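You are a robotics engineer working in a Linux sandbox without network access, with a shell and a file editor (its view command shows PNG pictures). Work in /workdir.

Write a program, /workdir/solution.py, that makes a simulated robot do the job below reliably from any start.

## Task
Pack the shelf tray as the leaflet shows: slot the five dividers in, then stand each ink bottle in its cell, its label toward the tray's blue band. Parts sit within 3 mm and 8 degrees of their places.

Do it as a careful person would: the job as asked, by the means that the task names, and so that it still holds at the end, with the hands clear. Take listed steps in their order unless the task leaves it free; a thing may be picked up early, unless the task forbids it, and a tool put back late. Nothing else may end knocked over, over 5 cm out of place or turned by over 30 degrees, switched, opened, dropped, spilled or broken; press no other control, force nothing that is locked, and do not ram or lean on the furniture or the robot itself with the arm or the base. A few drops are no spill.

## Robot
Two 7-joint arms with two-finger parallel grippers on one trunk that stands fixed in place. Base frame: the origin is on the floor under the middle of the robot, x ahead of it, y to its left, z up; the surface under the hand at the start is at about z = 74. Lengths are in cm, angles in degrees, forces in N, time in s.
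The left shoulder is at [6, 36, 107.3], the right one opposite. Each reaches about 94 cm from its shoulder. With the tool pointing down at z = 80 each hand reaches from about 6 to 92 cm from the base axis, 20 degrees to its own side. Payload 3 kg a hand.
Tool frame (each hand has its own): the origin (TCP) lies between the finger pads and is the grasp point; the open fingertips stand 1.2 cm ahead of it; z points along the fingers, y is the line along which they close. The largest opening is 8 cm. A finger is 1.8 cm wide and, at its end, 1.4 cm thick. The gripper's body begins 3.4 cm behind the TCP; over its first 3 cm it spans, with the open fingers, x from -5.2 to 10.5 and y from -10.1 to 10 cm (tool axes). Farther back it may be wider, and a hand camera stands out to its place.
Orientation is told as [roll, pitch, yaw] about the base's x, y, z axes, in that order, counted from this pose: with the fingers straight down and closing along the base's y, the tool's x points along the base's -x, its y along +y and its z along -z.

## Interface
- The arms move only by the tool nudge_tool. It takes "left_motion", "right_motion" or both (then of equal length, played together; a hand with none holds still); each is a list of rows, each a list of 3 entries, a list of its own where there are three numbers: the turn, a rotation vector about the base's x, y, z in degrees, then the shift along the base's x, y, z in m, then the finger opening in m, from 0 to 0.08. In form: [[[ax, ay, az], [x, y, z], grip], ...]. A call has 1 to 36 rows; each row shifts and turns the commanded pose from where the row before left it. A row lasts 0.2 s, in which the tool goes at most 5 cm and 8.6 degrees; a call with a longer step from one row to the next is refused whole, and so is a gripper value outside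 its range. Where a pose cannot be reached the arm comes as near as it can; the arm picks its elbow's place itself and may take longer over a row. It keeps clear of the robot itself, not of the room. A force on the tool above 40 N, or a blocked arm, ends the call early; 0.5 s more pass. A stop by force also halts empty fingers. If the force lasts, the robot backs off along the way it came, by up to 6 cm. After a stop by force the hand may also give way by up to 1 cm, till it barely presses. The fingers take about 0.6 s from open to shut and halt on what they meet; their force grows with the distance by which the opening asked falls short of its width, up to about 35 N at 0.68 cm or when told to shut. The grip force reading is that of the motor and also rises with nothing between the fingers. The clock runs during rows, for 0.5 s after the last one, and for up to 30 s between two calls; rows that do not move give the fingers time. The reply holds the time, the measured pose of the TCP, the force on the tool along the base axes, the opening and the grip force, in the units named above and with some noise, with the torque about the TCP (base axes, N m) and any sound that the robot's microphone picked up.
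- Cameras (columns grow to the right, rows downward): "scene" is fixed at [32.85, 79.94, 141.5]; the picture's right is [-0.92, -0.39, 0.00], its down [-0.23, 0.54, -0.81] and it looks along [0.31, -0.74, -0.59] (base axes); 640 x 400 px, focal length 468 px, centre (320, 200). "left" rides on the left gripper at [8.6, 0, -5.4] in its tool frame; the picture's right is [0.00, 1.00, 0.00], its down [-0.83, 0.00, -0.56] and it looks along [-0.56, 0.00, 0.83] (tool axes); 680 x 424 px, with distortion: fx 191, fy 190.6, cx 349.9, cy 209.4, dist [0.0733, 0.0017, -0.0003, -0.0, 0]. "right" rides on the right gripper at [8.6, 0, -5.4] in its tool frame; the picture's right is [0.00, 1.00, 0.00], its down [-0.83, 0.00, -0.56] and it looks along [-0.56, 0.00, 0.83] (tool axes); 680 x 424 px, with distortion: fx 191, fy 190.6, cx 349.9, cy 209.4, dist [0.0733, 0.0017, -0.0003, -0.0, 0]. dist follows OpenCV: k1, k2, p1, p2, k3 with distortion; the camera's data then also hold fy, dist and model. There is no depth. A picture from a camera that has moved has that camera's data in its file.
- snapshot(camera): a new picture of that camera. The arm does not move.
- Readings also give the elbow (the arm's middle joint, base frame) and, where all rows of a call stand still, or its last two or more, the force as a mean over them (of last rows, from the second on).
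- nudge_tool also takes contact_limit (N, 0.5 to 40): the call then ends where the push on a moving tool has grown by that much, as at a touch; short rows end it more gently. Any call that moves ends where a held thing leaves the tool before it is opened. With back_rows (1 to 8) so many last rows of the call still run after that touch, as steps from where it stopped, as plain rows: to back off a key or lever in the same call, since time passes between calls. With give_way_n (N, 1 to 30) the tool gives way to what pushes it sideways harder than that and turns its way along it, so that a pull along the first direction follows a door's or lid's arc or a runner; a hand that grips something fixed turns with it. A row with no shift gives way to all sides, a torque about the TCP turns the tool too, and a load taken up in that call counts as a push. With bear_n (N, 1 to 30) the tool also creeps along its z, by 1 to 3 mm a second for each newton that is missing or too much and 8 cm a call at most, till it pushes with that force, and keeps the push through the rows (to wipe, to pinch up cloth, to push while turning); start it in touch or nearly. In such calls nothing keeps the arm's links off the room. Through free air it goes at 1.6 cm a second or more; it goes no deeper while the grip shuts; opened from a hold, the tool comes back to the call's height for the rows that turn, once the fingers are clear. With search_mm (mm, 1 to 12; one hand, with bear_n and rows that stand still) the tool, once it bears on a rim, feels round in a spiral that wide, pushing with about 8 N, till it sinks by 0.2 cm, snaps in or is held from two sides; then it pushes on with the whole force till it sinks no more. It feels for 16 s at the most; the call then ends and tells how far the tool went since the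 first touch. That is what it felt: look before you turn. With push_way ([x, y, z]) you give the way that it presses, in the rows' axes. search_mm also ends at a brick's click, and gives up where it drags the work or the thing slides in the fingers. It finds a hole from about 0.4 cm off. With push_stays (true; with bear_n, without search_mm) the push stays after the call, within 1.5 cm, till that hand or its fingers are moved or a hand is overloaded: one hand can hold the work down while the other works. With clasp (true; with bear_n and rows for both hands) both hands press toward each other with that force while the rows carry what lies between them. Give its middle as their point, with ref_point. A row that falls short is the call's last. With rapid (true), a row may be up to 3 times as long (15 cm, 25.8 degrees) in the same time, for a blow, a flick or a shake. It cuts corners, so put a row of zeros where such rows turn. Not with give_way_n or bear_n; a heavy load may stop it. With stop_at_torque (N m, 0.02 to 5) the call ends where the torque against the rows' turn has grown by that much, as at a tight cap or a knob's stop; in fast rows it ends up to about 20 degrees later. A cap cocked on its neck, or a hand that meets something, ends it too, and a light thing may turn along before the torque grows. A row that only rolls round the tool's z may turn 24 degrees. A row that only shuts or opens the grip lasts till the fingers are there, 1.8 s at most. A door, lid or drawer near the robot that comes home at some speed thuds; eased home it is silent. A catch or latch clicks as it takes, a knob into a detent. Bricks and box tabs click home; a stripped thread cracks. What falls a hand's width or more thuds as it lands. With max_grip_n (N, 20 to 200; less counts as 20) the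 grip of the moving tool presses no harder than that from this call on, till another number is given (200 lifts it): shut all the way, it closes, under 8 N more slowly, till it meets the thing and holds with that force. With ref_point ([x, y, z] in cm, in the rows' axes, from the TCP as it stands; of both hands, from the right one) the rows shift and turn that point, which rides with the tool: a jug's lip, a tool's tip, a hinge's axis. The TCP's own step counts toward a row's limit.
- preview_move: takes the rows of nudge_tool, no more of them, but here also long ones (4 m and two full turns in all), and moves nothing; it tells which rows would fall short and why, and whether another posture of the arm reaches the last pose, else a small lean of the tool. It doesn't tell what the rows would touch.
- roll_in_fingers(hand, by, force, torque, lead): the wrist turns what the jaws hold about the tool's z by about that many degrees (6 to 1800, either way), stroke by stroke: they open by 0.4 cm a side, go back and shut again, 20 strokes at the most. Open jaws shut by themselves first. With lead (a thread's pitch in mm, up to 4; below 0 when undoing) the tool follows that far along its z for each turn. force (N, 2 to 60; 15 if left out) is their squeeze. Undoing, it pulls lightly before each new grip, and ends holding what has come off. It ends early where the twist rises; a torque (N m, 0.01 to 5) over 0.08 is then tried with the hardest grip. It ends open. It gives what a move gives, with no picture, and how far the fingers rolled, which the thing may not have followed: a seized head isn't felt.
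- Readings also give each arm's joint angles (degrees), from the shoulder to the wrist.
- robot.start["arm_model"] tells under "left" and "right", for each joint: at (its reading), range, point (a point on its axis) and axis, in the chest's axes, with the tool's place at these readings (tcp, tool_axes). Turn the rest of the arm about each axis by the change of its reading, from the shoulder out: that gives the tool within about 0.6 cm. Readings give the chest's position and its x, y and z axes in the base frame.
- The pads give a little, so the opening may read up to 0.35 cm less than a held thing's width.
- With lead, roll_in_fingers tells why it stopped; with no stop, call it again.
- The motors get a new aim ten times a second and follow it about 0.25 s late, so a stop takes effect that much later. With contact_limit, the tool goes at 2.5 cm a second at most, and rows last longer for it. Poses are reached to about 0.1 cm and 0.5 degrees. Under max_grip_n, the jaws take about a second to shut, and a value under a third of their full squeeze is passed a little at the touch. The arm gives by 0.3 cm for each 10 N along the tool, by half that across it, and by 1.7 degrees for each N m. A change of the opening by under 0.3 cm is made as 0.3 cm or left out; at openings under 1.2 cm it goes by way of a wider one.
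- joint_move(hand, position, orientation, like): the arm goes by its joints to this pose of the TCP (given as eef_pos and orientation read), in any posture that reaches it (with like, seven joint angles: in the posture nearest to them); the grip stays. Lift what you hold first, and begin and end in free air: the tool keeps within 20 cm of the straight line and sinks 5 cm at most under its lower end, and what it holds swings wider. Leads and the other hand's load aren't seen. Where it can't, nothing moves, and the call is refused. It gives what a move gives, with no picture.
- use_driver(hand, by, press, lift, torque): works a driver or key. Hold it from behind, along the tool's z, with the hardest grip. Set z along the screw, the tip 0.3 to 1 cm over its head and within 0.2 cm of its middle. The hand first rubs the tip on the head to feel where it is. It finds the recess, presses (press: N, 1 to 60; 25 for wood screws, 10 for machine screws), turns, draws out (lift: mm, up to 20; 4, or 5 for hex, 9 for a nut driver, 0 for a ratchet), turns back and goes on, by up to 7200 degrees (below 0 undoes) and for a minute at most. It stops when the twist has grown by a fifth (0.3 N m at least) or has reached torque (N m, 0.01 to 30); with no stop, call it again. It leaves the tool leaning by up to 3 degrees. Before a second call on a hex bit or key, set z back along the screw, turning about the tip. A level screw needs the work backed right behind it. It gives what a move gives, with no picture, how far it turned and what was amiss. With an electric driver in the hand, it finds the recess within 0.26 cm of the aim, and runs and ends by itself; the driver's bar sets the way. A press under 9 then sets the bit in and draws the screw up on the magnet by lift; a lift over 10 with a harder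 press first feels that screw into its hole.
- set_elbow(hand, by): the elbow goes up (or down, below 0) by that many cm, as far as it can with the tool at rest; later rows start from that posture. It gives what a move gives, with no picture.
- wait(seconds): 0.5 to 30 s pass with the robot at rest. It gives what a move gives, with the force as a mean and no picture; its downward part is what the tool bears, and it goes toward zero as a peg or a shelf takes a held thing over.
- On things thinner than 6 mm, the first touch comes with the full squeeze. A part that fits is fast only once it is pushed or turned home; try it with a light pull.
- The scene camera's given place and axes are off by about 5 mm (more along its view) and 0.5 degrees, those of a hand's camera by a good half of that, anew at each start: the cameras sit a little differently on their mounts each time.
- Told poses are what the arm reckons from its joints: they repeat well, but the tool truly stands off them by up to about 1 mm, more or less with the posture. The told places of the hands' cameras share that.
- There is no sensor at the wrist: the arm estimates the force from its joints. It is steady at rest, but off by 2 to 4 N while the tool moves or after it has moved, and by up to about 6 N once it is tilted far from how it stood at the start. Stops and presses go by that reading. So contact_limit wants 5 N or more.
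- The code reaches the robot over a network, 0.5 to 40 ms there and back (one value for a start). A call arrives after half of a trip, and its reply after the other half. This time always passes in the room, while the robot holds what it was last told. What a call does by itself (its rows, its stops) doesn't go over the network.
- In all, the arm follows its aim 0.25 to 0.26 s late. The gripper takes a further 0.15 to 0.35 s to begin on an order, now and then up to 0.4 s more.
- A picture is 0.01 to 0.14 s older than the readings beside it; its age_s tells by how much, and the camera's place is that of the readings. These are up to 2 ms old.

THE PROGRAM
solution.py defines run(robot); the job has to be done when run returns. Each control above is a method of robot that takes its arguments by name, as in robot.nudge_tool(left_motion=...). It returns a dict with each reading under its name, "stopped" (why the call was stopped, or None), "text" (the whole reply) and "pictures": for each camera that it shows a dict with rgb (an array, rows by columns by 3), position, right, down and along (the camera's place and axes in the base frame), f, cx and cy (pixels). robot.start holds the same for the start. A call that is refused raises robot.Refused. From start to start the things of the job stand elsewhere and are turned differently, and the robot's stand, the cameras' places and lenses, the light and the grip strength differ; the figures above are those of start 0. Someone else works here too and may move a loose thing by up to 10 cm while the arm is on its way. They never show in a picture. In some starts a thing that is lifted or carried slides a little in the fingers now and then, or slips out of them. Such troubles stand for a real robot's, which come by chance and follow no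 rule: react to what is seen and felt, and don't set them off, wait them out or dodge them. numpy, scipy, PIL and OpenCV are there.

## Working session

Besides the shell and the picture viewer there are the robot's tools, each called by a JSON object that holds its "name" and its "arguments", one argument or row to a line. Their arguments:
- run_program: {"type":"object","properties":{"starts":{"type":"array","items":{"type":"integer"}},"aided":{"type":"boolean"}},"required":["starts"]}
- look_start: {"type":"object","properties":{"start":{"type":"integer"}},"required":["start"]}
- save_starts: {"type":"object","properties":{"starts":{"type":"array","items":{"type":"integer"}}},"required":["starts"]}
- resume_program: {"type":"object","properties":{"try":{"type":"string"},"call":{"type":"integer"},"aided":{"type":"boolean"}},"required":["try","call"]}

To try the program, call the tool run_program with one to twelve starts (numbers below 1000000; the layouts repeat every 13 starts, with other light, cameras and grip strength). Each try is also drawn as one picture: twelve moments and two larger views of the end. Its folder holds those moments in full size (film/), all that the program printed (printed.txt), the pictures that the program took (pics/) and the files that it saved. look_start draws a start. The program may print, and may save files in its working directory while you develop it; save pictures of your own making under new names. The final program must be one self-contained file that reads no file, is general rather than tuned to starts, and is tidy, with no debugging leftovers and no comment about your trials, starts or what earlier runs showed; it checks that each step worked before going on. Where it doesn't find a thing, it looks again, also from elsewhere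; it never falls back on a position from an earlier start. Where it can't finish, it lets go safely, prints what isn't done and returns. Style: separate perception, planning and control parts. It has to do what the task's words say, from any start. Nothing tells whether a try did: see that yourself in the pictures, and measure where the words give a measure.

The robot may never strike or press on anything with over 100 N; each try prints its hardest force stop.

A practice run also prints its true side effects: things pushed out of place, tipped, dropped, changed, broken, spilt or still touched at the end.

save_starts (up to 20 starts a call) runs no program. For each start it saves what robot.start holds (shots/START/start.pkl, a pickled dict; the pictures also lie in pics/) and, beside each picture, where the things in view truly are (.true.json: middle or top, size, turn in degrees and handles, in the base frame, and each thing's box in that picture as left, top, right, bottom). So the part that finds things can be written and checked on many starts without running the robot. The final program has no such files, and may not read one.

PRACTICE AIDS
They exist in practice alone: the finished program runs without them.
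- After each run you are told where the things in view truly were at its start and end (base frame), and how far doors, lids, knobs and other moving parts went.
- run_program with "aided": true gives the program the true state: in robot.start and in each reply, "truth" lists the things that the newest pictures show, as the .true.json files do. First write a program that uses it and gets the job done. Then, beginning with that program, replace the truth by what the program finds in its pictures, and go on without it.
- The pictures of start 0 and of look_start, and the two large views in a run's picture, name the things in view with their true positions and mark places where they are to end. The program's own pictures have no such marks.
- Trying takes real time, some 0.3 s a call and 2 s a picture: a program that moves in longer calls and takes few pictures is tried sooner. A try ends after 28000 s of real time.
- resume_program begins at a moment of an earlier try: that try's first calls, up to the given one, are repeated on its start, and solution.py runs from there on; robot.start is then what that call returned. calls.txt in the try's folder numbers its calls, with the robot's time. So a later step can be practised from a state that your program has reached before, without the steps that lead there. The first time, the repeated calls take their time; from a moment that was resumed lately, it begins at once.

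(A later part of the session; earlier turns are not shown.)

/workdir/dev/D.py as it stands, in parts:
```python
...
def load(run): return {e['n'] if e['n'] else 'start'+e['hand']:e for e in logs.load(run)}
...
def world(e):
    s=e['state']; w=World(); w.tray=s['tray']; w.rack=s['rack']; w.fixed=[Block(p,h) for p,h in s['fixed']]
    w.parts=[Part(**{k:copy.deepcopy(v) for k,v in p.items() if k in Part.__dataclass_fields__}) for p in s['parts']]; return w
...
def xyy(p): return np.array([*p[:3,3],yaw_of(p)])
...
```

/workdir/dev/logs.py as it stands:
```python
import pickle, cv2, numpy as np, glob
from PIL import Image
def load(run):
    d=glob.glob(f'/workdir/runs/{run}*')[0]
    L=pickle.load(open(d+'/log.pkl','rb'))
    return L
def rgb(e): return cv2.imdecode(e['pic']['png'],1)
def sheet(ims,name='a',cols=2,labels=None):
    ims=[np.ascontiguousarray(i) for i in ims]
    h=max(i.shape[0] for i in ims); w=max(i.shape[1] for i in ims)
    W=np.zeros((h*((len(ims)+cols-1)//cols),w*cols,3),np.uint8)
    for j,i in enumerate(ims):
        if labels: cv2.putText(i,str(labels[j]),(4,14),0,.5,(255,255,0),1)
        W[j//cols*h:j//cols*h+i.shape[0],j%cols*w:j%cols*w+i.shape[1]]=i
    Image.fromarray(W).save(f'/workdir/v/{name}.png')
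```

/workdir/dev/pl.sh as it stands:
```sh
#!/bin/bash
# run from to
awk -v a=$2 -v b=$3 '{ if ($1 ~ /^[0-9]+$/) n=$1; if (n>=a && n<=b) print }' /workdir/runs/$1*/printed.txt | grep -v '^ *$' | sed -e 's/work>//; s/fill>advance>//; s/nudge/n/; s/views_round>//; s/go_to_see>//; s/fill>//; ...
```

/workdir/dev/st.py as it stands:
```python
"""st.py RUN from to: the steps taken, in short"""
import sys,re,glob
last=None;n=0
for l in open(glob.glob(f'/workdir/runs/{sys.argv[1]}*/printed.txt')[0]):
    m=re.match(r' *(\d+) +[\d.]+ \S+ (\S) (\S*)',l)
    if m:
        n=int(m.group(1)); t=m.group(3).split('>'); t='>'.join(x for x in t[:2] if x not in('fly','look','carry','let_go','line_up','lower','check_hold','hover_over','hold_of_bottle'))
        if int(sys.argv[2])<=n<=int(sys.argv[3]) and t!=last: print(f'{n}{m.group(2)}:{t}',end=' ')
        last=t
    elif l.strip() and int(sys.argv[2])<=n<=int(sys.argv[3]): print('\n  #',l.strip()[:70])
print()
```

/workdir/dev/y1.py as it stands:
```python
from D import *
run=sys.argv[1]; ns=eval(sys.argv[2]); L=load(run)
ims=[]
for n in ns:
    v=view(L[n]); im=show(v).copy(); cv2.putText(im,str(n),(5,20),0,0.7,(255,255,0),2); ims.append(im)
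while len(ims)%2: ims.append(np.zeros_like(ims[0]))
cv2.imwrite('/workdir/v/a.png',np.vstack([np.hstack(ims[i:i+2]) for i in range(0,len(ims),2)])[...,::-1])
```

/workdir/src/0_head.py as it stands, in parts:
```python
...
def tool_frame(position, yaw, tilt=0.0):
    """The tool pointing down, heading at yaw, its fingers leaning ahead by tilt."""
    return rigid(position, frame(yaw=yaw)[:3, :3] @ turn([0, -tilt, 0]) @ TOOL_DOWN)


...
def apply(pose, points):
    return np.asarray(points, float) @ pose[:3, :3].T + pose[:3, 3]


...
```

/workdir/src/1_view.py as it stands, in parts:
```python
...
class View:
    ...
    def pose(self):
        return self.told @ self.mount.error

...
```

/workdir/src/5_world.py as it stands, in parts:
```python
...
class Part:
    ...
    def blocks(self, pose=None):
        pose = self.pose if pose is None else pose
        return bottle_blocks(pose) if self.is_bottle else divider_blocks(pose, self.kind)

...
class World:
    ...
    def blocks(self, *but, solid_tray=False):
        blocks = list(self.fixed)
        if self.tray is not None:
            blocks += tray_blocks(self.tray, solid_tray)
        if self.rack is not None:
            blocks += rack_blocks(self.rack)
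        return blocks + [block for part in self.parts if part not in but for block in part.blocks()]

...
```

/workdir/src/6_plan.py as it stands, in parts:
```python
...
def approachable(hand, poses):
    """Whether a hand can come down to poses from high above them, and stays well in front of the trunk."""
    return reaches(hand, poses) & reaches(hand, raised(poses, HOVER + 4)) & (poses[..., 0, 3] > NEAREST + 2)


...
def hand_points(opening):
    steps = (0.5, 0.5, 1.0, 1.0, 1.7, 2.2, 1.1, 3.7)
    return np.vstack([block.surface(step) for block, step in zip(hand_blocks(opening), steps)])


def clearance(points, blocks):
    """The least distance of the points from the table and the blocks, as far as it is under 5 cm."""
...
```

```bash
cd /workdir/dev; ./pl.sh 022_start127 38 130 | cut -c1-150
```

```text
  38   82.1 n l take>hover_over>fly n19 p[83.95,47.04,86.37] o[-0.3,-0.1,-97.4] F[0.6,0.8,1.0] g3.05 j[-8,61,0] 
  39   82.1 snap l take>hover_over>look
  40   83.7 n l take n4 p[83.91,47.05,80.76] o[-0.2,-0.1,-97.4] F[-1.0,-0.6,0.9] g3.05 j[-8,66,0] 
  41   85.6 n l take n7 p[83.91,47.05,78.38] o[-0.2,-0.1,-97.4] F[-1.2,-0.7,0.7] g3.05 j[-8,69,0] 
  42   87.0 n l take n1 p[83.93,47.06,78.45] o[0.2,0.0,-97.4] F[0.1,0.1,0.8] g0.24 j[-8,69,0] 
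  43   87.0 snap l take
  44   92.3 n l stand>carry n23 p[44.03,41.25,79.42] o[0.2,0.2,-89.7] F[0.7,1.5,-1.7] g0.22 j[-4,12,-3] 
  45   92.3 snap l stand>check_hold>look
  46   93.7 n l stand>line_up n3 p[44.04,41.26,79.41] o[0.2,0.2,-89.7] F[0.7,1.5,-1.7] g0.22 j[-4,12,-3] 
  47   96.6 n l stand n19 p[44.06,41.28,77.64] o[0.2,0.2,-89.7] F[-1.5,0.3,0.1] g0.22 j[-5,16,-2] row 12 (left hand): the force on the tool changed by
  48   97.3 n l stand n1 p[44.06,41.29,77.64] o[0.2,0.2,-89.7] F[-1.6,0.4,0.3] g0.22 j[-5,16,-2] 
  49   98.3 n l stand>let_go n1 p[44.06,41.29,77.58] o[0.2,0.2,-89.7] F[-1.4,-0.3,0.1] g2.03 j[-5,16,-2] 
  50   99.8 n l stand>let_go n5 p[44.01,41.3,85.57] o[0.2,0.2,-89.7] F[0.7,1.3,-1.4] g2.03 j[-4,-1,-4] 
  51  102.2 n l locate>search_round>fly n8 p[43.28,33.69,89.22] o[0.0,0.0,-80.3] F[0.2,0.1,-0.1] g2.03 j[1,-9,3] 
  52  102.2 snap l locate>search_round>look
  53  107.7 n l locate>search_round>fly n23 p[43.32,26.38,89.31] o[-0.1,0.0,79.8] F[0.9,1.4,-0.8] g2.03 j[-6,-8,22] 
  54  107.7 snap l locate>search_round>look
  55  115.8 n l locate>search_round>fly n36 p[47.84,30.22,89.27] o[0.0,-0.1,179.8] F[-0.6,-1.4,-0.9] g2.03 j[-4,-2,12] 
  56  115.8 snap l locate>search_round>look
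  57  118.7 n l locate>search_round>fly n10 p[45.98,33.4,89.33] o[-0.1,-0.2,-120.2] F[1.4,-1.3,-0.7] g2.03 j[-7,-5,11] 
  58  118.7 snap l locate>search_round>look
  59  138.7 n l pick_up_divider>take>hover_over>use>fly n18 p[60.03,55.12,101.03] o[0.0,-0.5,-0.2] F[0.2,-0.7,-2.0] g2.03 j[-19,8,0] 
  60  144.2 n r pick_up_divider>take>hover_over>fly n24 p[42.09,25.07,83.37] o[0.0,0.2,89.9] F[-0.5,-0.6,0.3] g4.61 j[43,47,21] 
  61  144.2 snap r pick_up_divider>take>hover_over>look
  62  145.7 n r pick_up_divider>take n4 p[42.08,25.08,77.73] o[0.0,0.2,90.0] F[-0.2,-0.4,0.1] g4.61 j[44,53,19] 
  63  149.5 n r pick_up_divider>take n18 p[42.16,25.09,75.23] o[0.0,0.2,89.9] F[1.6,0.7,2.1] g4.61 j[45,56,18] row 16 (right hand): the force on the t
  64  150.3 n r pick_up_divider>take n1 p[42.1,25.07,75.22] o[0.0,0.1,89.9] F[1.0,-0.1,4.9] g4.61 j[45,56,18] 
  65  151.3 n r pick_up_divider>take n1 p[42.07,24.99,75.24] o[0.0,0.0,90.0] F[0.8,-0.1,1.8] g4.33 j[44,56,18] row 1 (right hand): the force on the to
  66  153.2 n r pick_up_divider>take n1 p[42.09,25.04,75.23] o[0.0,0.0,90.0] F[-0.3,0.8,1.2] g3.5 j[44,56,18] 
  67  160.6 n r pick_up_divider>hand_over>carry n29 p[51.17,-11.3,86.83] o[45.0,-14.7,30.3] F[0.6,-0.3,1.1] g3.5 j[-43,35,61] 
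  68  166.5 n l pick_up_divider>hand_over>fly n26 p[61.38,24.87,94.44] o[44.7,14.7,-150.4] F[1.1,0.6,0.4] g4.03 j[-42,29,36] 
  69  167.6 set_e l pick_up_divider>hand_over>fly n0 p[61.34,24.84,94.43] o[44.8,14.7,-150.4] F[0.3,-0.5,-0.8] g4.03 j[-34,26,27] 
  70  171.1 n l pick_up_divider>hand_over n15 p[61.33,0.83,94.45] o[44.8,14.5,-150.1] F[-0.2,1.0,-1.8] g4.03 j[9,26,15] 
  71  174.1 n l pick_up_divider>hand_over n12 p[63.66,-1.57,91.36] o[44.8,14.6,-150.0] F[-0.1,0.8,-1.2] g4.03 j[14,33,12] 
  72  175.2 n l pick_up_divider>hand_over n1 p[63.66,-1.57,91.37] o[44.9,14.4,-149.9] F[-0.1,0.5,-0.9] g0.22 j[14,33,12] 
  73  176.2 n r pick_up_divider>hand_over n1 p[51.2,-11.27,86.81] o[45.0,-14.8,30.3] F[-0.8,1.0,1.4] g4.8 j[-43,35,61] 
  74  180.7 n r pick_up_divider>hand_over n20 p[52.11,-38.52,89.95] o[45.0,-14.9,30.1] F[1.4,-1.1,-0.4] g4.8 j[-69,26,54] 
  75  183.9 n r pick_up_divider>hand_over>use>fly n13 p[60.05,-55.05,100.95] o[0.2,-0.2,-0.1] F[0.0,-0.7,0.7] g4.8 j[-62,11,45] 
  76  184.8 set_e r pick_up_divider>hand_over>use>fly n0 p[60.04,-55.05,100.96] o[0.2,-0.2,-0.1] F[0.0,-0.8,0.6] g4.8 j[-62,11,45] 
  77  187.0 n l pick_up_divider>set_aside>stand>carry n18 p[55.82,2.38,85.71] o[44.8,14.6,-150.0] F[-0.9,1.1,-3.5] g0.22 j[0,37,33] 
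Setback: the left arm fell short.
  78  188.6 n l empty_hand>set_aside>stand>carry n17 p[52.92,6.71,85.5] o[41.4,13.3,-149.6] F[0.3,0.3,-0.8] g0.22 j[-9,33,38] 
Setback: the left arm fell short.
  79  189.7 n l empty_hand>set_aside>stand>carry n12 p[52.57,7.03,85.62] o[41.4,13.4,-149.7] F[0.2,0.7,-1.1] g0.22 j[-10,33,39] 
Setback: the left arm fell short.
  80  190.8 n l empty_hand>set_aside>stand>carry n12 p[52.25,7.34,85.56] o[41.4,13.3,-149.7] F[-0.4,0.3,-0.8] g0.22 j[-10,32,39] 
Setback: the left arm fell short.
  81  191.7 n l empty_hand n15 p[52.29,7.36,85.32] o[40.9,13.2,-149.8] F[0.9,1.1,-0.7] g0.22 j[-7,32,36] 
  82  192.9 n l empty_hand>let_go n1 p[52.29,7.36,85.27] o[40.9,13.2,-149.8] F[0.8,1.1,-1.4] g2.03 j[-7,32,36] 
  83  194.4 n l empty_hand>let_go n5 p[52.25,7.37,93.23] o[40.9,13.2,-149.8] F[-2.3,0.4,-1.3] g2.03 j[-20,17,47] 
  85  196.5 snap l look
  86  199.9 n l locate>search_round>fly n8 p[46.51,3.41,89.28] o[-0.1,0.0,-140.0] F[1.8,0.3,0.2] g2.03 j[21,12,18] 
  87  199.9 snap l locate>search_round>look
  88  205.6 n l locate>search_round>fly n23 p[40.07,-0.36,89.25] o[-0.1,-0.1,20.0] F[1.4,1.6,-0.6] g2.03 j[45,8,2] 
  89  205.6 snap l locate>search_round>look
  90  209.3 n l locate>search_round>fly n13 p[41.73,4.21,89.26] o[0.0,0.1,-59.7] F[-2.1,-1.0,-1.8] g2.03 j[34,6,8] 
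  91  209.3 snap l locate>search_round>look
  92  214.9 n l locate>search_round>fly n23 p[46.54,-1.48,89.29] o[0.2,0.1,139.9] F[-0.9,1.7,-2.3] g2.03 j[15,18,28] 
  93  215.8 set_e l locate>search_round>fly n0 p[46.53,-1.48,89.29] o[0.2,0.1,140.0] F[-0.9,1.8,-2.4] g2.03 j[15,18,27] 
  94  215.8 snap l locate>search_round>look
  95  234.9 n l pick_up_divider>take>hover_over>fly n12 p[47.3,4.58,87.63] o[14.3,12.3,-151.7] F[-1.1,1.8,-1.5] g4.63 j[39,12,-5] 
  96  234.9 snap l pick_up_divider>take>hover_over>look
  97  236.7 n l pick_up_divider>take n4 p[47.26,4.57,81.99] o[14.2,12.2,-151.8] F[-0.2,-0.7,-0.5] g4.63 j[46,22,-13] 
  98  240.8 n l pick_up_divider>take n18 p[47.26,4.55,78.89] o[14.3,12.2,-151.7] F[-0.3,-1.3,0.4] g4.63 j[50,27,-17] 
  99  242.5 n l pick_up_divider>take n1 p[47.26,4.55,78.89] o[14.3,12.2,-151.7] F[-0.3,-1.3,0.5] g3.54 j[50,27,-17] 
 100  249.6 n l pick_up_divider>hand_over>carry n27 p[50.82,0.57,86.6] o[-45.0,-15.1,-15.0] F[-2.8,2.8,-1.6] g3.54 j[20,21,14] 
 101  255.7 n r pick_up_divider>hand_over>fly n27 p[63.58,-31.85,94.49] o[-45.0,15.2,165.2] F[1.1,-0.9,1.3] g4.0 j[-85,72,79] 
 102  257.9 set_e r pick_up_divider>hand_over>fly n0 p[63.62,-31.85,94.44] o[-45.1,15.2,165.1] F[-0.5,-2.3,0.5] g4.0 j[-75,38,75] 
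 103  261.3 n r pick_up_divider>hand_over n14 p[63.57,-7.85,94.51] o[-45.1,15.2,165.1] F[1.5,-2.0,1.1] g4.0 j[-38,40,65] 
 104  264.0 n r pick_up_divider>hand_over n11 p[65.21,-4.94,91.42] o[-45.1,15.2,165.1] F[1.1,-2.4,-0.3] g4.0 j[-28,44,57] 
 105  265.4 n r pick_up_divider>hand_over n1 p[65.21,-4.94,91.43] o[-44.9,15.1,165.1] F[1.3,-2.4,-1.1] g0.27 j[-28,44,57] 
 106  266.5 n l pick_up_divider>hand_over n1 p[50.83,0.52,86.59] o[-44.7,-15.0,-15.1] F[-1.9,2.1,-1.0] g4.84 j[20,21,14] 
 107  271.1 n l pick_up_divider>hand_over n20 p[50.86,27.84,89.71] o[-45.2,-15.0,-14.9] F[-2.1,0.4,-1.8] g4.84 j[0,8,-3] 
 108  273.7 n l pick_up_divider>hand_over>use>fly n9 p[59.99,55.04,100.96] o[0.0,-0.4,-0.1] F[-0.4,-0.3,-0.4] g4.84 j[-5,8,-15] 
 109  280.6 n r pick_up_divider>set_aside>stand>carry n21 p[43.97,10.69,79.29] o[0.0,0.1,90.0] F[-0.6,0.5,0.4] g0.25 j[-13,79,75] 
 110  280.6 snap r pick_up_divider>set_aside>stand>check_hold>look
 111  281.9 n r pick_up_divider>set_aside>stand>line_up n3 p[43.96,10.71,79.42] o[0.0,0.1,90.0] F[-0.3,0.3,0.0] g0.25 j[-13,79,75] 
 112  284.9 n r pick_up_divider>set_aside>stand n19 p[43.98,10.73,77.63] o[-0.1,-0.4,90.1] F[0.2,-0.9,0.9] g0.22 j[-13,81,73] row 12 (right hand): the
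 113  285.7 n r pick_up_divider>set_aside>stand n1 p[43.98,10.73,77.63] o[-0.1,-0.4,90.1] F[0.3,-0.8,0.5] g0.22 j[-13,81,73] 
 114  286.8 n r pick_up_divider>set_aside>stand>let_go n1 p[43.97,10.73,77.54] o[-0.1,-0.1,90.1] F[0.4,-0.8,0.9] g2.03 j[-12,81,73] 
 115  288.4 n r pick_up_divider>set_aside>stand>let_go n5 p[43.96,10.7,85.61] o[-0.1,-0.1,90.1] F[-0.5,-0.2,0.3] g2.03 j[-15,76,81] 
 116  290.9 n r locate>search_round>fly n9 p[43.97,10.67,106.05] o[-0.1,-0.1,90.1] F[0.5,-1.4,0.6] g2.03 j[-16,65,98] 
 117  294.7 joint r locate>search_round>fly n0 p[60.02,-22.07,106.03] o[0.1,-0.2,0.2] F[0.8,0.5,0.6] g2.03 j[14,2,0] 
 118  299.4 n r locate>search_round>fly n20 p[44.6,18.41,89.26] o[-0.3,0.2,99.8] F[0.8,-1.4,1.6] g2.03 j[42,33,15] 
 119  299.4 snap r locate>search_round>look
 120  304.8 n r locate>search_round>fly n21 p[45.85,25.34,89.21] o[-0.2,0.3,-120.0] F[0.0,-1.1,1.2] g2.03 j[30,51,38] 
 121  306.0 set_e r locate>search_round>fly n0 p[45.87,25.32,89.24] o[-0.2,0.3,-120.1] F[-0.2,-1.2,0.7] g2.03 j[40,46,22] 
 122  306.0 snap r locate>search_round>look
 123  313.6 n r locate>search_round>fly n33 p[40.31,22.14,89.23] o[0.0,0.3,0.0] F[0.5,-0.3,0.6] g2.03 j[79,36,-23] 
 124  313.6 snap r locate>search_round>look
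 125  319.3 n r locate>search_round>fly n23 p[47.69,20.94,89.25] o[-0.1,0.2,160.0] F[0.9,-0.7,0.5] g2.03 j[49,39,6] 
 126  319.3 snap r locate>search_round>look
 127  340.0 n r take>hover_over>fly n11 p[43.91,22.31,85.6] o[0.1,-0.2,90.1] F[0.1,0.2,1.6] g3.02 j[62,41,-6] 
 128  340.0 snap r take>hover_over>look
 129  341.6 n r take n4 p[43.82,22.36,79.99] o[0.1,-0.1,89.7] F[-0.1,-0.5,1.0] g3.02 j[61,46,-5] 
 130  343.6 n r take n7 p[43.82,22.37,77.64] o[0.1,-0.1,89.7] F[0.5,-1.3,0.7] g3.02 j[61,49,-5] 
```

View /workdir/runs/022_start127/film.png

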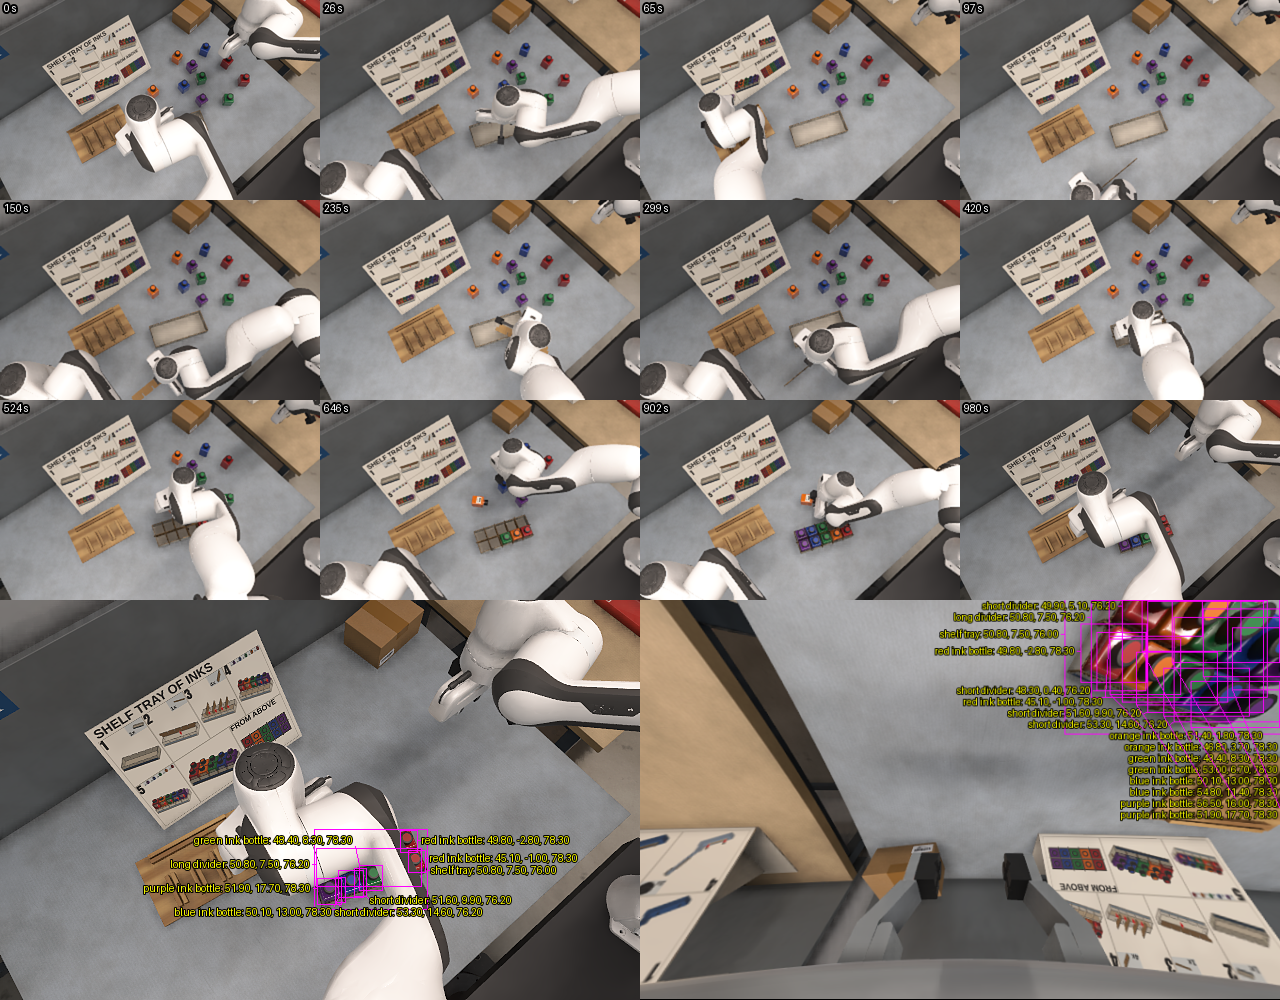

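```bash
cd /workdir/dev; cat ../src/2_card.py; grep -n "def leaflet_blocks" -B3 -A32 ../src/4_table.py; cat > z9.py <<'E'
from D import *
L=load('022_start127'); e=L[38]; w=world(e)
p=[p for p in w.parts if p.kind=='long'][0]
print(xyy(p.pose)); 
for b in w.fixed: print(b.pose.round(2),b.half)
bl=w.blocks(p); pts=hand_points(3.0)
for yaw in (0,180):
  print('yaw',yaw)
  for along in (-11.3,-9,-7,-5,0,5,7,9,11.3):
    row=[]
    for tilt in range(-50,51,10):
        t=p.pose@tool_frame([along,0,3.6],yaw,tilt)
        row.append('%5.1f%s'%(clearance(apply(t,pts),bl),'*' if approachable('left',t) else ' '))
    print('%5.1f'%along,' '.join(row))
E
python z9.py
```

```text
# ======================================================================================
# Perception: the tray and the dividers, by the flutes that show on their cut edges
# ======================================================================================

FLUTE_PITCH = 0.765
FLUTES_ASIDE = (-0.08, -0.075)      # the pattern lies off the middle of the card


def strips_along(a, b, pieces):
    """Straight pieces of a cut edge, as rows of middle and half-length vector."""
    a, b = np.array(a, float), np.array(b, float)
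    return [(a + (b - a) * (k + 0.5) / pieces, (b - a) / pieces / 2 * 0.86) for k in range(pieces)]


def rim_strips():
    x, y = TRAY_HALF - CARD / 2
    strips = [strip for side in (-1, 1) for strip in strips_along((-x, side * y, 0), (x, side * y, 0), 5)
              + strips_along((side * x, -y, 0), (side * x, y, 0), 2)]
    return moved_strips(frame(*FLUTES_ASIDE, TRAY_HEIGHT), np.array(strips))


def top_strips(long):
    x = 12.5 if long else 5.0
    return np.array(strips_along((-x, 0, DIVIDER_HEIGHT), (x, 0, DIVIDER_HEIGHT), 5 if long else 2))


def moved_strips(pose, strips):
    return np.stack([apply(pose, strips[:, 0]), strips[:, 1] @ pose[:3, :3].T], 1)


def flute_marks(view, pose, strips, search, blocks=()):
    """Finds each strip's chequered pattern sideways of its place. Also counts the strips that should show."""
    along = np.linspace(-1, 1, 49)
    aside = np.arange(-search - 0.3, search + 0.301, 0.04)
    length = np.linalg.norm(strips[:, 1], axis=1)
    normal = np.cross([0, 0, 1], strips[:, 1]) / length[:, None]
    line = strips[:, None, 0] + along[None, :, None] * strips[:, None, 1]
    seen = view.sees(apply(pose, line) + [0, 0, 0.05], blocks)
    patch = view.colours(apply(pose, line[:, None] + aside[None, :, None, None] * normal[:, None, None]))
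    red = patch[..., 0]
    contrast = red / (red.mean((1, 2), keepdims=True) + 0.15)
    weight = ndimage.gaussian_filter1d(seen * 1.0, 2, axis=1, mode="constant") * seen
    weight /= weight.sum(1, keepdims=True) + 1e-9
    contrast -= (contrast * weight[:, None]).sum(2, keepdims=True)

    def amplitude(pitch):
        wave = np.exp(2j * np.pi * along * length[:, None] / pitch) * weight
        return np.abs((contrast * wave[:, None]).sum(2))

    strength = amplitude(FLUTE_PITCH)
    clutter = (amplitude(FLUTE_PITCH * 1.6) + amplitude(FLUTE_PITCH * 0.7)) / 2
    strength = ndimage.gaussian_filter1d(strength, 2.0, axis=1)
    rows = np.arange(len(strips))
    best = strength[:, 6:-6].argmax(1) + 6
    low, peak, high = (strength[rows, best + k] for k in (-1, 0, 1))
    offset = aside[best] + 0.04 * np.clip((high - low) / (2 * (2 * peak - low - high) + 1e-9), -1, 1)
    middle = (line * weight[..., None]).sum(1)
    found_at = apply(pose, middle + offset[:, None] * normal)
    pixels = view.project(found_at)
    way = view.project(found_at + 0.1 * (strips[:, 1] / length[:, None]) @ pose[:3, :3].T) - pixels
    normals = way[:, ::-1] * [1, -1] / (np.linalg.norm(way, axis=1, keepdims=True) + 1e-9)
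    across = np.abs(((view.project(found_at + 0.1 * normal @ pose[:3, :3].T) - pixels) * normals).sum(1))
    expected = (seen.mean(1) > 0.55) & (np.minimum(across, np.linalg.norm(way, axis=1)) > 0.55)
    clutter = ndimage.uniform_filter1d(clutter, 7, axis=1)[rows, best]
    found = (seen.mean(1) > 0.55) & (peak > 0.008) & (peak > 2.5 * clutter) & (peak >= np.maximum(low, high))
    sigma = 0.12 + 0.6 * clutter / (peak + 1e-9) + 0.01 * across * 10
    marks = Marks(view, middle[found], pixels[found], normals[found], sigma[found])
    return marks, (found | expected).sum()


def fit_strips(views, pose, strips, blocks=(), searches=(0.8, 0.3), spread=(1.0, 1.0, 5.0)):
    """Slides a thing on the table until its cut edges lie on the flutes that the views show."""
    x = np.zeros(3)
    for search in searches:
        hits = [flute_marks(view, shifted(pose, x), strips, search, blocks) for view in views]

        def misses(x):
            return np.concatenate([marks.misses(shifted(pose, x)) for marks, _ in hits])

        x = solve(misses, x, spread, rounds=6)
    count = sum(count for _, count in hits)
    return Fit(shifted(pose, x), (np.abs(misses(x)) < 5).sum() / max(2, count), count)


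def calibrate(views, pose, strips, blocks=()):
    """Finds the error of one camera's mount, and the tray's pose, from views taken with the hand turned."""
    mount = views[0].mount
    x = np.zeros(9)

    def misses(x):
        mount.error = shifted(np.eye(4), x[3:])
        return np.concatenate([marks.misses(shifted(pose, x[:3])) for marks in hits])

    for search in (1.0, 0.5, 0.25):
        hits = [flute_marks(view, shifted(pose, x[:3]), strips, search, blocks)[0] for view in views]
        x = solve(misses, x, (1, 1, 3, 0.3, 0.3, 0.3, 0.3, 0.3, 0.3), rounds=6)
        agreeing = (np.abs(misses(x)) < 4).sum()
    return Fit(shifted(pose, x[:3]), agreeing / (len(views) * len(strips)), agreeing)


def divider_half(kind):
    return LONG_HALF if kind == "long" else SHORT_HALF


def divider_blocks(pose, kind):
    half = divider_half(kind)
    return [Block(pose @ frame(z=DIVIDER_HEIGHT / 2), (half - EAR_LENGTH, CARD / 2, DIVIDER_HEIGHT / 2)),
            Block(pose @ frame(z=DIVIDER_HEIGHT - EAR_HEIGHT / 2), (half, CARD / 2, EAR_HEIGHT / 2))]


@dataclass
class Hold:
    """A part's pose in the tool's frame, where the camera can't follow it."""
    pose: np.ndarray

    def measure(self, views):
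        return True


def flutes_shift(view, kind, pose):
    """How far along itself a held divider is from a pose in the tool's frame: its flutes stop at its ends and slots."""
    half, step = divider_half(kind), 0.04
    xs, ys = np.arange(-half - 3, half + 3, step), np.arange(-0.26, 0.27, 0.02)
    points = apply(pose, grid(xs, ys, (DIVIDER_HEIGHT,))).reshape(len(xs), len(ys), 3)
    pixels = view.project(apply(view.tool, points))
    usable = view.inside(pixels, 8).all(1) & (points[:, 0, 0] > 1.6)
    light = np.log(view.sample(pixels)[..., 0] + 0.1)
    across = light[:, 6:] - light[:, :-6]
    across = np.abs(across - ndimage.uniform_filter1d(across, round(FLUTE_PITCH / step), axis=0))
    chequer = ndimage.uniform_filter1d(across, 3, axis=1)[usable].max(1)
    chequer = np.minimum(chequer / (ndimage.uniform_filter1d(chequer, 15).max() + 1e-9), 1) - 0.5
    shifts = np.arange(-2.4, 2.41, step)
    along = xs[usable] - shifts[:, None]
    in_slot = (kind == "long") & (np.abs(along[..., None] - SLOTS_X).min(-1) < SLOT_MOUTH / 2)
    return shifts[(((np.abs(along) < half) & ~in_slot) @ chequer - 0.1 * np.abs(shifts)).argmax()]


class DividerHold(Hold):
    """Follows a divider in the fingers by the pattern on its top edge, which the camera sees end on."""

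    def __init__(self, view, kind, pose):
        shift = flutes_shift(view, kind, pose)
        self.first = self.pose = pose @ frame(shift * (abs(shift) > 0.42))
        half = divider_half(kind)
        edge = grid(np.arange(-half, half, 0.06), (0,), (DIVIDER_HEIGHT,))
        self.edge = apply(self.pose, edge)
        distance = np.linalg.norm(self.edge - CAMERA_MOUNT[:3, 3], axis=1)
        self.usable = view.inside(view.project(apply(view.tool, self.edge)), 8) & (np.abs(self.edge[:, 0]) > 1.8) & (distance < 15)
        self.pattern = self._pattern(view, self.edge)

    def _pattern(self, view, edges):
        across = cv2.blur(view.rgb[..., 0], (3, 1))
        light = np.log(view.sample(view.project(apply(view.tool, edges)), across) + 0.1)
        light = np.clip(light - ndimage.gaussian_filter1d(light, 8, axis=-1), -0.5, 0.5)[..., self.usable]
        return light / (np.linalg.norm(light, axis=-1, keepdims=True) + 1e-9)

    def measure(self, views):
        """Updates the divider's pose in the tool's frame; tells whether the pictures showed it."""
        def slide(x):
            return rigid([x[0], 0, x[1]], turn([0, x[2], 0]))

        def match(tries):
            edges = np.array([apply(slide(x), self.edge) for x in tries])
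            alike = np.mean([self._pattern(view, edges) @ self.pattern for view in views], axis=0)
            return alike - 0.03 * np.linalg.norm(tries / [0.5, 0.5, 5], axis=1)

        best = np.zeros(3)
        if match(best[None])[0] < 0.9:
            for scale in (1.0, 0.25, 0.06):
                tries = best + scale * grid(np.linspace(-0.9, 0.9, 13), np.linspace(-0.9, 0.9, 13), np.linspace(-12, 12, 17))
                best = tries[match(tries).argmax()]
        shown = match(best[None])[0] > 0.6
        if shown:
            self.pose = slide(best) @ self.first
        return shown
136-    return max(fits, key=lambda fit: fit.share * fit.count)
137-
138-
139:def leaflet_blocks(views, tray):
140-    across = np.linspace(-1, 1, 60) * (LEAFLET_HALF - 0.5)
141-    beside = grid((-LEAFLET_HALF - 1, LEAFLET_HALF + 1), np.linspace(0, 2, 10))
142-    paper = table_map(views, 0, paperness) * (map_distance(Block(tray, (*TRAY_HALF, 1))) > 4)
143-    pose, score = best_places(paper, grid(across, (0.4, 0.8, 1.5, 3)),
144-                              np.vstack([grid(across, (-0.4, -0.8, -1.5)), beside]), np.arange(-130, -49, 2), 1)[0]
145-    slab = pose @ rigid([0, 0, 0], turn([-LEAFLET_LEAN, 0, 0])) @ frame(0, 4, LEAFLET_LENGTH / 2)
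146-    return [Block(slab, (LEAFLET_HALF + 1, 4, LEAFLET_LENGTH / 2))] if score > 0.3 else []
147-
148-
149-def carton_blocks(brown, rack):
150-    """Large brown things other than the rack."""
151-    places = grid(MAP_X, MAP_Y, [TABLE_Z])
152-    away = map_distance(Block(rack @ frame(*RACK_MIDDLE), (*RACK_HALF, 1))) > 10
153-    labels, count = ndimage.label(ndimage.binary_opening((cv2.blur(brown, (17, 17)) > 0.5) & away, np.ones((17, 17))))
154-    blocks = []
155-    for k in range(1, count + 1):
156-        middle, size, angle = cv2.minAreaRect(places[labels.ravel() == k, :2].astype(np.float32))
157-        blocks.append(Block(frame(*middle, TABLE_Z + 6, angle), (size[0] / 2 + 1, size[1] / 2 + 1, 6)))
158-    return blocks
[ 82.45  35.85  74.8  -97.39]
[[ 0.    0.94  0.34 97.39]
 [-1.    0.    0.   18.25]
 [ 0.   -0.34  0.94 86.73]
 [ 0.    0.    0.    1.  ]] (22.2, 4, 15.0)
[[  0.    -1.     0.   101.75]
 [  1.     0.     0.   -40.38]
 [  0.     0.     1.    80.  ]
 [  0.     0.     0.     1.  ]] (11.125, 9.0, 6)
yaw 0
-11.3  -2.5*  -2.0*  -1.7*  -1.3*  -0.9*   0.2*   0.8    1.1    1.3    1.0   -0.8 
 -9.0  -2.9*  -2.8*  -2.4*  -2.1*  -1.8*  -1.5*  -1.3*  -0.7    0.2    0.4   -0.8 
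 -7.0  -3.0*  -2.6*  -2.2*  -1.9*  -1.6*  -1.5*  -1.4*  -1.1   -0.8   -0.7   -0.8 
 -5.0  -2.7*  -2.3*  -2.0*  -1.6*  -1.6*  -1.4*  -1.4*  -1.5*  -1.1   -1.1   -0.8 
  0.0  -2.1*  -1.7*  -1.4*  -1.0*  -1.2*  -1.5*  -1.7*  -1.7*  -1.9*  -2.1   -2.3 
  5.0  -1.5*  -1.1*  -0.7*  -0.4*  -0.6*  -0.9*  -1.1*  -1.4*  -1.7*  -2.0*  -2.3 
  7.0  -1.3*  -0.9*  -0.5*  -0.2*  -0.4*  -0.6*  -0.9*  -1.2*  -1.5*  -1.8*  -2.1 
  9.0  -1.0*  -0.6*  -0.3*   0.1*  -0.1*  -0.4*  -0.6*  -0.9*  -1.2*  -1.5*  -1.8*
 11.3  -0.8*  -0.4*   0.0*   0.4*   0.2*  -0.1*  -0.4*  -0.7*  -1.0*  -1.3*  -1.5*
yaw 180
-11.3   1.3    1.3    1.3    1.1    1.0    1.0*   0.4*  -0.6*  -0.8*  -1.5*  -1.9*
 -9.0   0.5    0.4    0.4    0.5    0.4*  -0.2*  -1.1*  -1.5*  -1.7*  -2.0*  -2.3*
 -7.0   0.5    0.4   -0.1   -0.9   -1.4*  -1.5*  -1.7*  -1.8*  -2.1*  -2.3*  -2.6*
 -5.0  -0.5   -1.2   -1.1   -1.3*  -1.5*  -1.5*  -1.5*  -1.6*  -1.8*  -2.1*  -2.4*
  0.0  -2.2   -2.2   -1.9*  -1.7*  -1.8*  -1.5*  -1.3*  -1.0*  -1.2*  -1.5*  -1.8*
  5.0  -3.0   -2.6*  -2.2*  -1.9*  -1.5*  -1.1*  -0.7*  -0.4*  -0.6*  -0.9*  -1.2*
  7.0  -2.7   -2.4*  -2.0*  -1.6*  -1.2*  -0.8*  -0.5*  -0.2*  -0.4*  -0.6*  -0.9 
  9.0  -2.5*  -2.1*  -1.8*  -1.4*  -1.0*  -0.6*  -0.2*   0.1*  -0.1*  -0.4*  -0.8 
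 11.3  -2.2*  -1.9*  -1.5*  -1.1*  -0.7*  -0.3*   0.1*   0.4*   0.1*  -0.1*  -0.8 
```

```bash
cd /workdir/dev; cat > z9.py <<'E'
from D import *
L=load('022_start127')
for n in (72,77,78,81): print(n,L[n]['rep']['text'][:330].replace('\n',' | '),L[n]['rep']['left_joint angles'])
E
python z9.py; grep -n "^RACK\|^RAIL" ../src/4_table.py; python y1.py 022_start127 "[33,39,43,45]"; for r in 009_start10 015_start10 016_start101 017_start114 020_start10; do python st.py $r 30 100 | head -3 | cut -c1-200; done
```

```text
72 clock: 175.2 | left_eef_pos: [63.66, -1.57, 91.37] | left_orientation: [44.9, 14.4, -149.9] | left_wrist_force: [-0.1, 0.5, -0.9] | left_mean force: [-0.08, 0.69, -1.03] | left_torque: [-0.18, 0.09, 0.17] | left_opening: 0.22 | left_finger_force: 21.9 | left_joint angles: [14.5, 33.4, 11.5, 119.1, -36.2, -18.9, -95.1] | left_elbow: [29.01, 28.41, [14.5, 33.4, 11.5, 119.1, -36.2, -18.9, -95.1]
77 clock: 187.0 | left_eef_pos: [55.82, 2.38, 85.71] | left_orientation: [44.8, 14.6, -150.0] | left_wrist_force: [-0.9, 1.1, -3.5] | left_torque: [-0.33, -0.23, 0.08] | left_opening: 0.22 | left_finger_force: 22.3 | left_joint angles: [-0.3, 36.8, 32.8, 137.2, 0.2, -32.8, -136.9] | left_elbow: [30.51, 31.7, 128.4] | left hand out of reach, approach [-0.3, 36.8, 32.8, 137.2, 0.2, -32.8, -136.9]
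78 clock: 188.6 | left_eef_pos: [52.92, 6.71, 85.5] | left_orientation: [41.4, 13.3, -149.6] | left_wrist_force: [0.3, 0.3, -0.8] | left_torque: [-0.03, 0.12, 0.21] | left_opening: 0.22 | left_finger_force: 22.2 | left_joint angles: [-8.8, 33.1, 38.5, 145.5, 2.9, -32.5, -140.1] | left_elbow: [29.21, 34.4, 130.3] | left hand out of reach, approached  [-8.8, 33.1, 38.5, 145.5, 2.9, -32.5, -140.1]
81 clock: 191.7 | left_eef_pos: [52.29, 7.36, 85.32] | left_orientation: [40.9, 13.2, -149.8] | left_wrist_force: [0.9, 1.1, -0.7] | left_torque: [-0.1, 0.15, 0.15] | left_opening: 0.22 | left_finger_force: 22.5 | left_joint angles: [-7.3, 31.6, 35.6, 146.9, -0.7, -32.7, -136.3] | left_elbow: [28.68, 34.13, 130.7] | left hand out of reach, approache [-7.3, 31.6, 35.6, 146.9, -0.7, -32.7, -136.3]
11:RACK_THICKNESS, RAIL_HEIGHT = 0.8, 2.6
12:RACK_MIDDLE, RACK_HALF = (0.0, -7.0), (13.5, 8.5)
13:RACK_SLOTS = [frame(z=RACK_THICKNESS)] + [frame(x, -9.5, RACK_THICKNESS, 90) for x in (-7.5, -2.0, 3.5, 9.0)]
31l:survey>find_rack 
  # Going on without one place: no long part can be brought to its place.
33l:take 39l:pack 46l:take 52l:pack 59l:take 65l:pack 72l:take 78l:pack 85l:inspect 
31l:survey>find_rack 35l:survey>find_band 38l:take 44l:stand 51l:locate>search_round 59l:take 65l:pack 72l:inspect 74l:take 80l:pack 87l:take 
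  # DROP short divider at row 13 of 22
94l:pack 
31l:survey>find_rack 35l:survey>find_band 38l:take 44l:stand 51l:locate>search_round 59l:take 65l:pack 72l:inspect 74l:take 80l:pack 87l:take 93l:pack 100l:take 
31l:survey>find_rack 35l:survey>find_band 38l:take 46l:stand 53l:locate>search_round 61l:pick_up_divider>take 67l:pick_up_divider>hand_over 
  # Setback: the left arm fell short.
74r:empty_hand>set_aside 82r: 83l:locate>search_round 95r:take 
31l:survey>find_rack 35l:survey>find_band 38l:take 44l:stand 51l:locate>search_round 59l:take 65l:pack 72l:inspect 74l:take 80l:pack 87l:take 94l:pack Traceback (most recent call last):
  File "/workdir/dev/y1.py", line 5, in <module>
    v=view(L[n]); im=show(v).copy(); cv2.putText(im,str(n),(5,20),0,0.7,(255,255,0),2); ims.append(im)
  File "/workdir/dev/D.py", line 9, in view
    if e['state']: m.error=e['state']['mounts'][e['hand']]
                                                ~^^^^^^^^
KeyError: 'hand'
```

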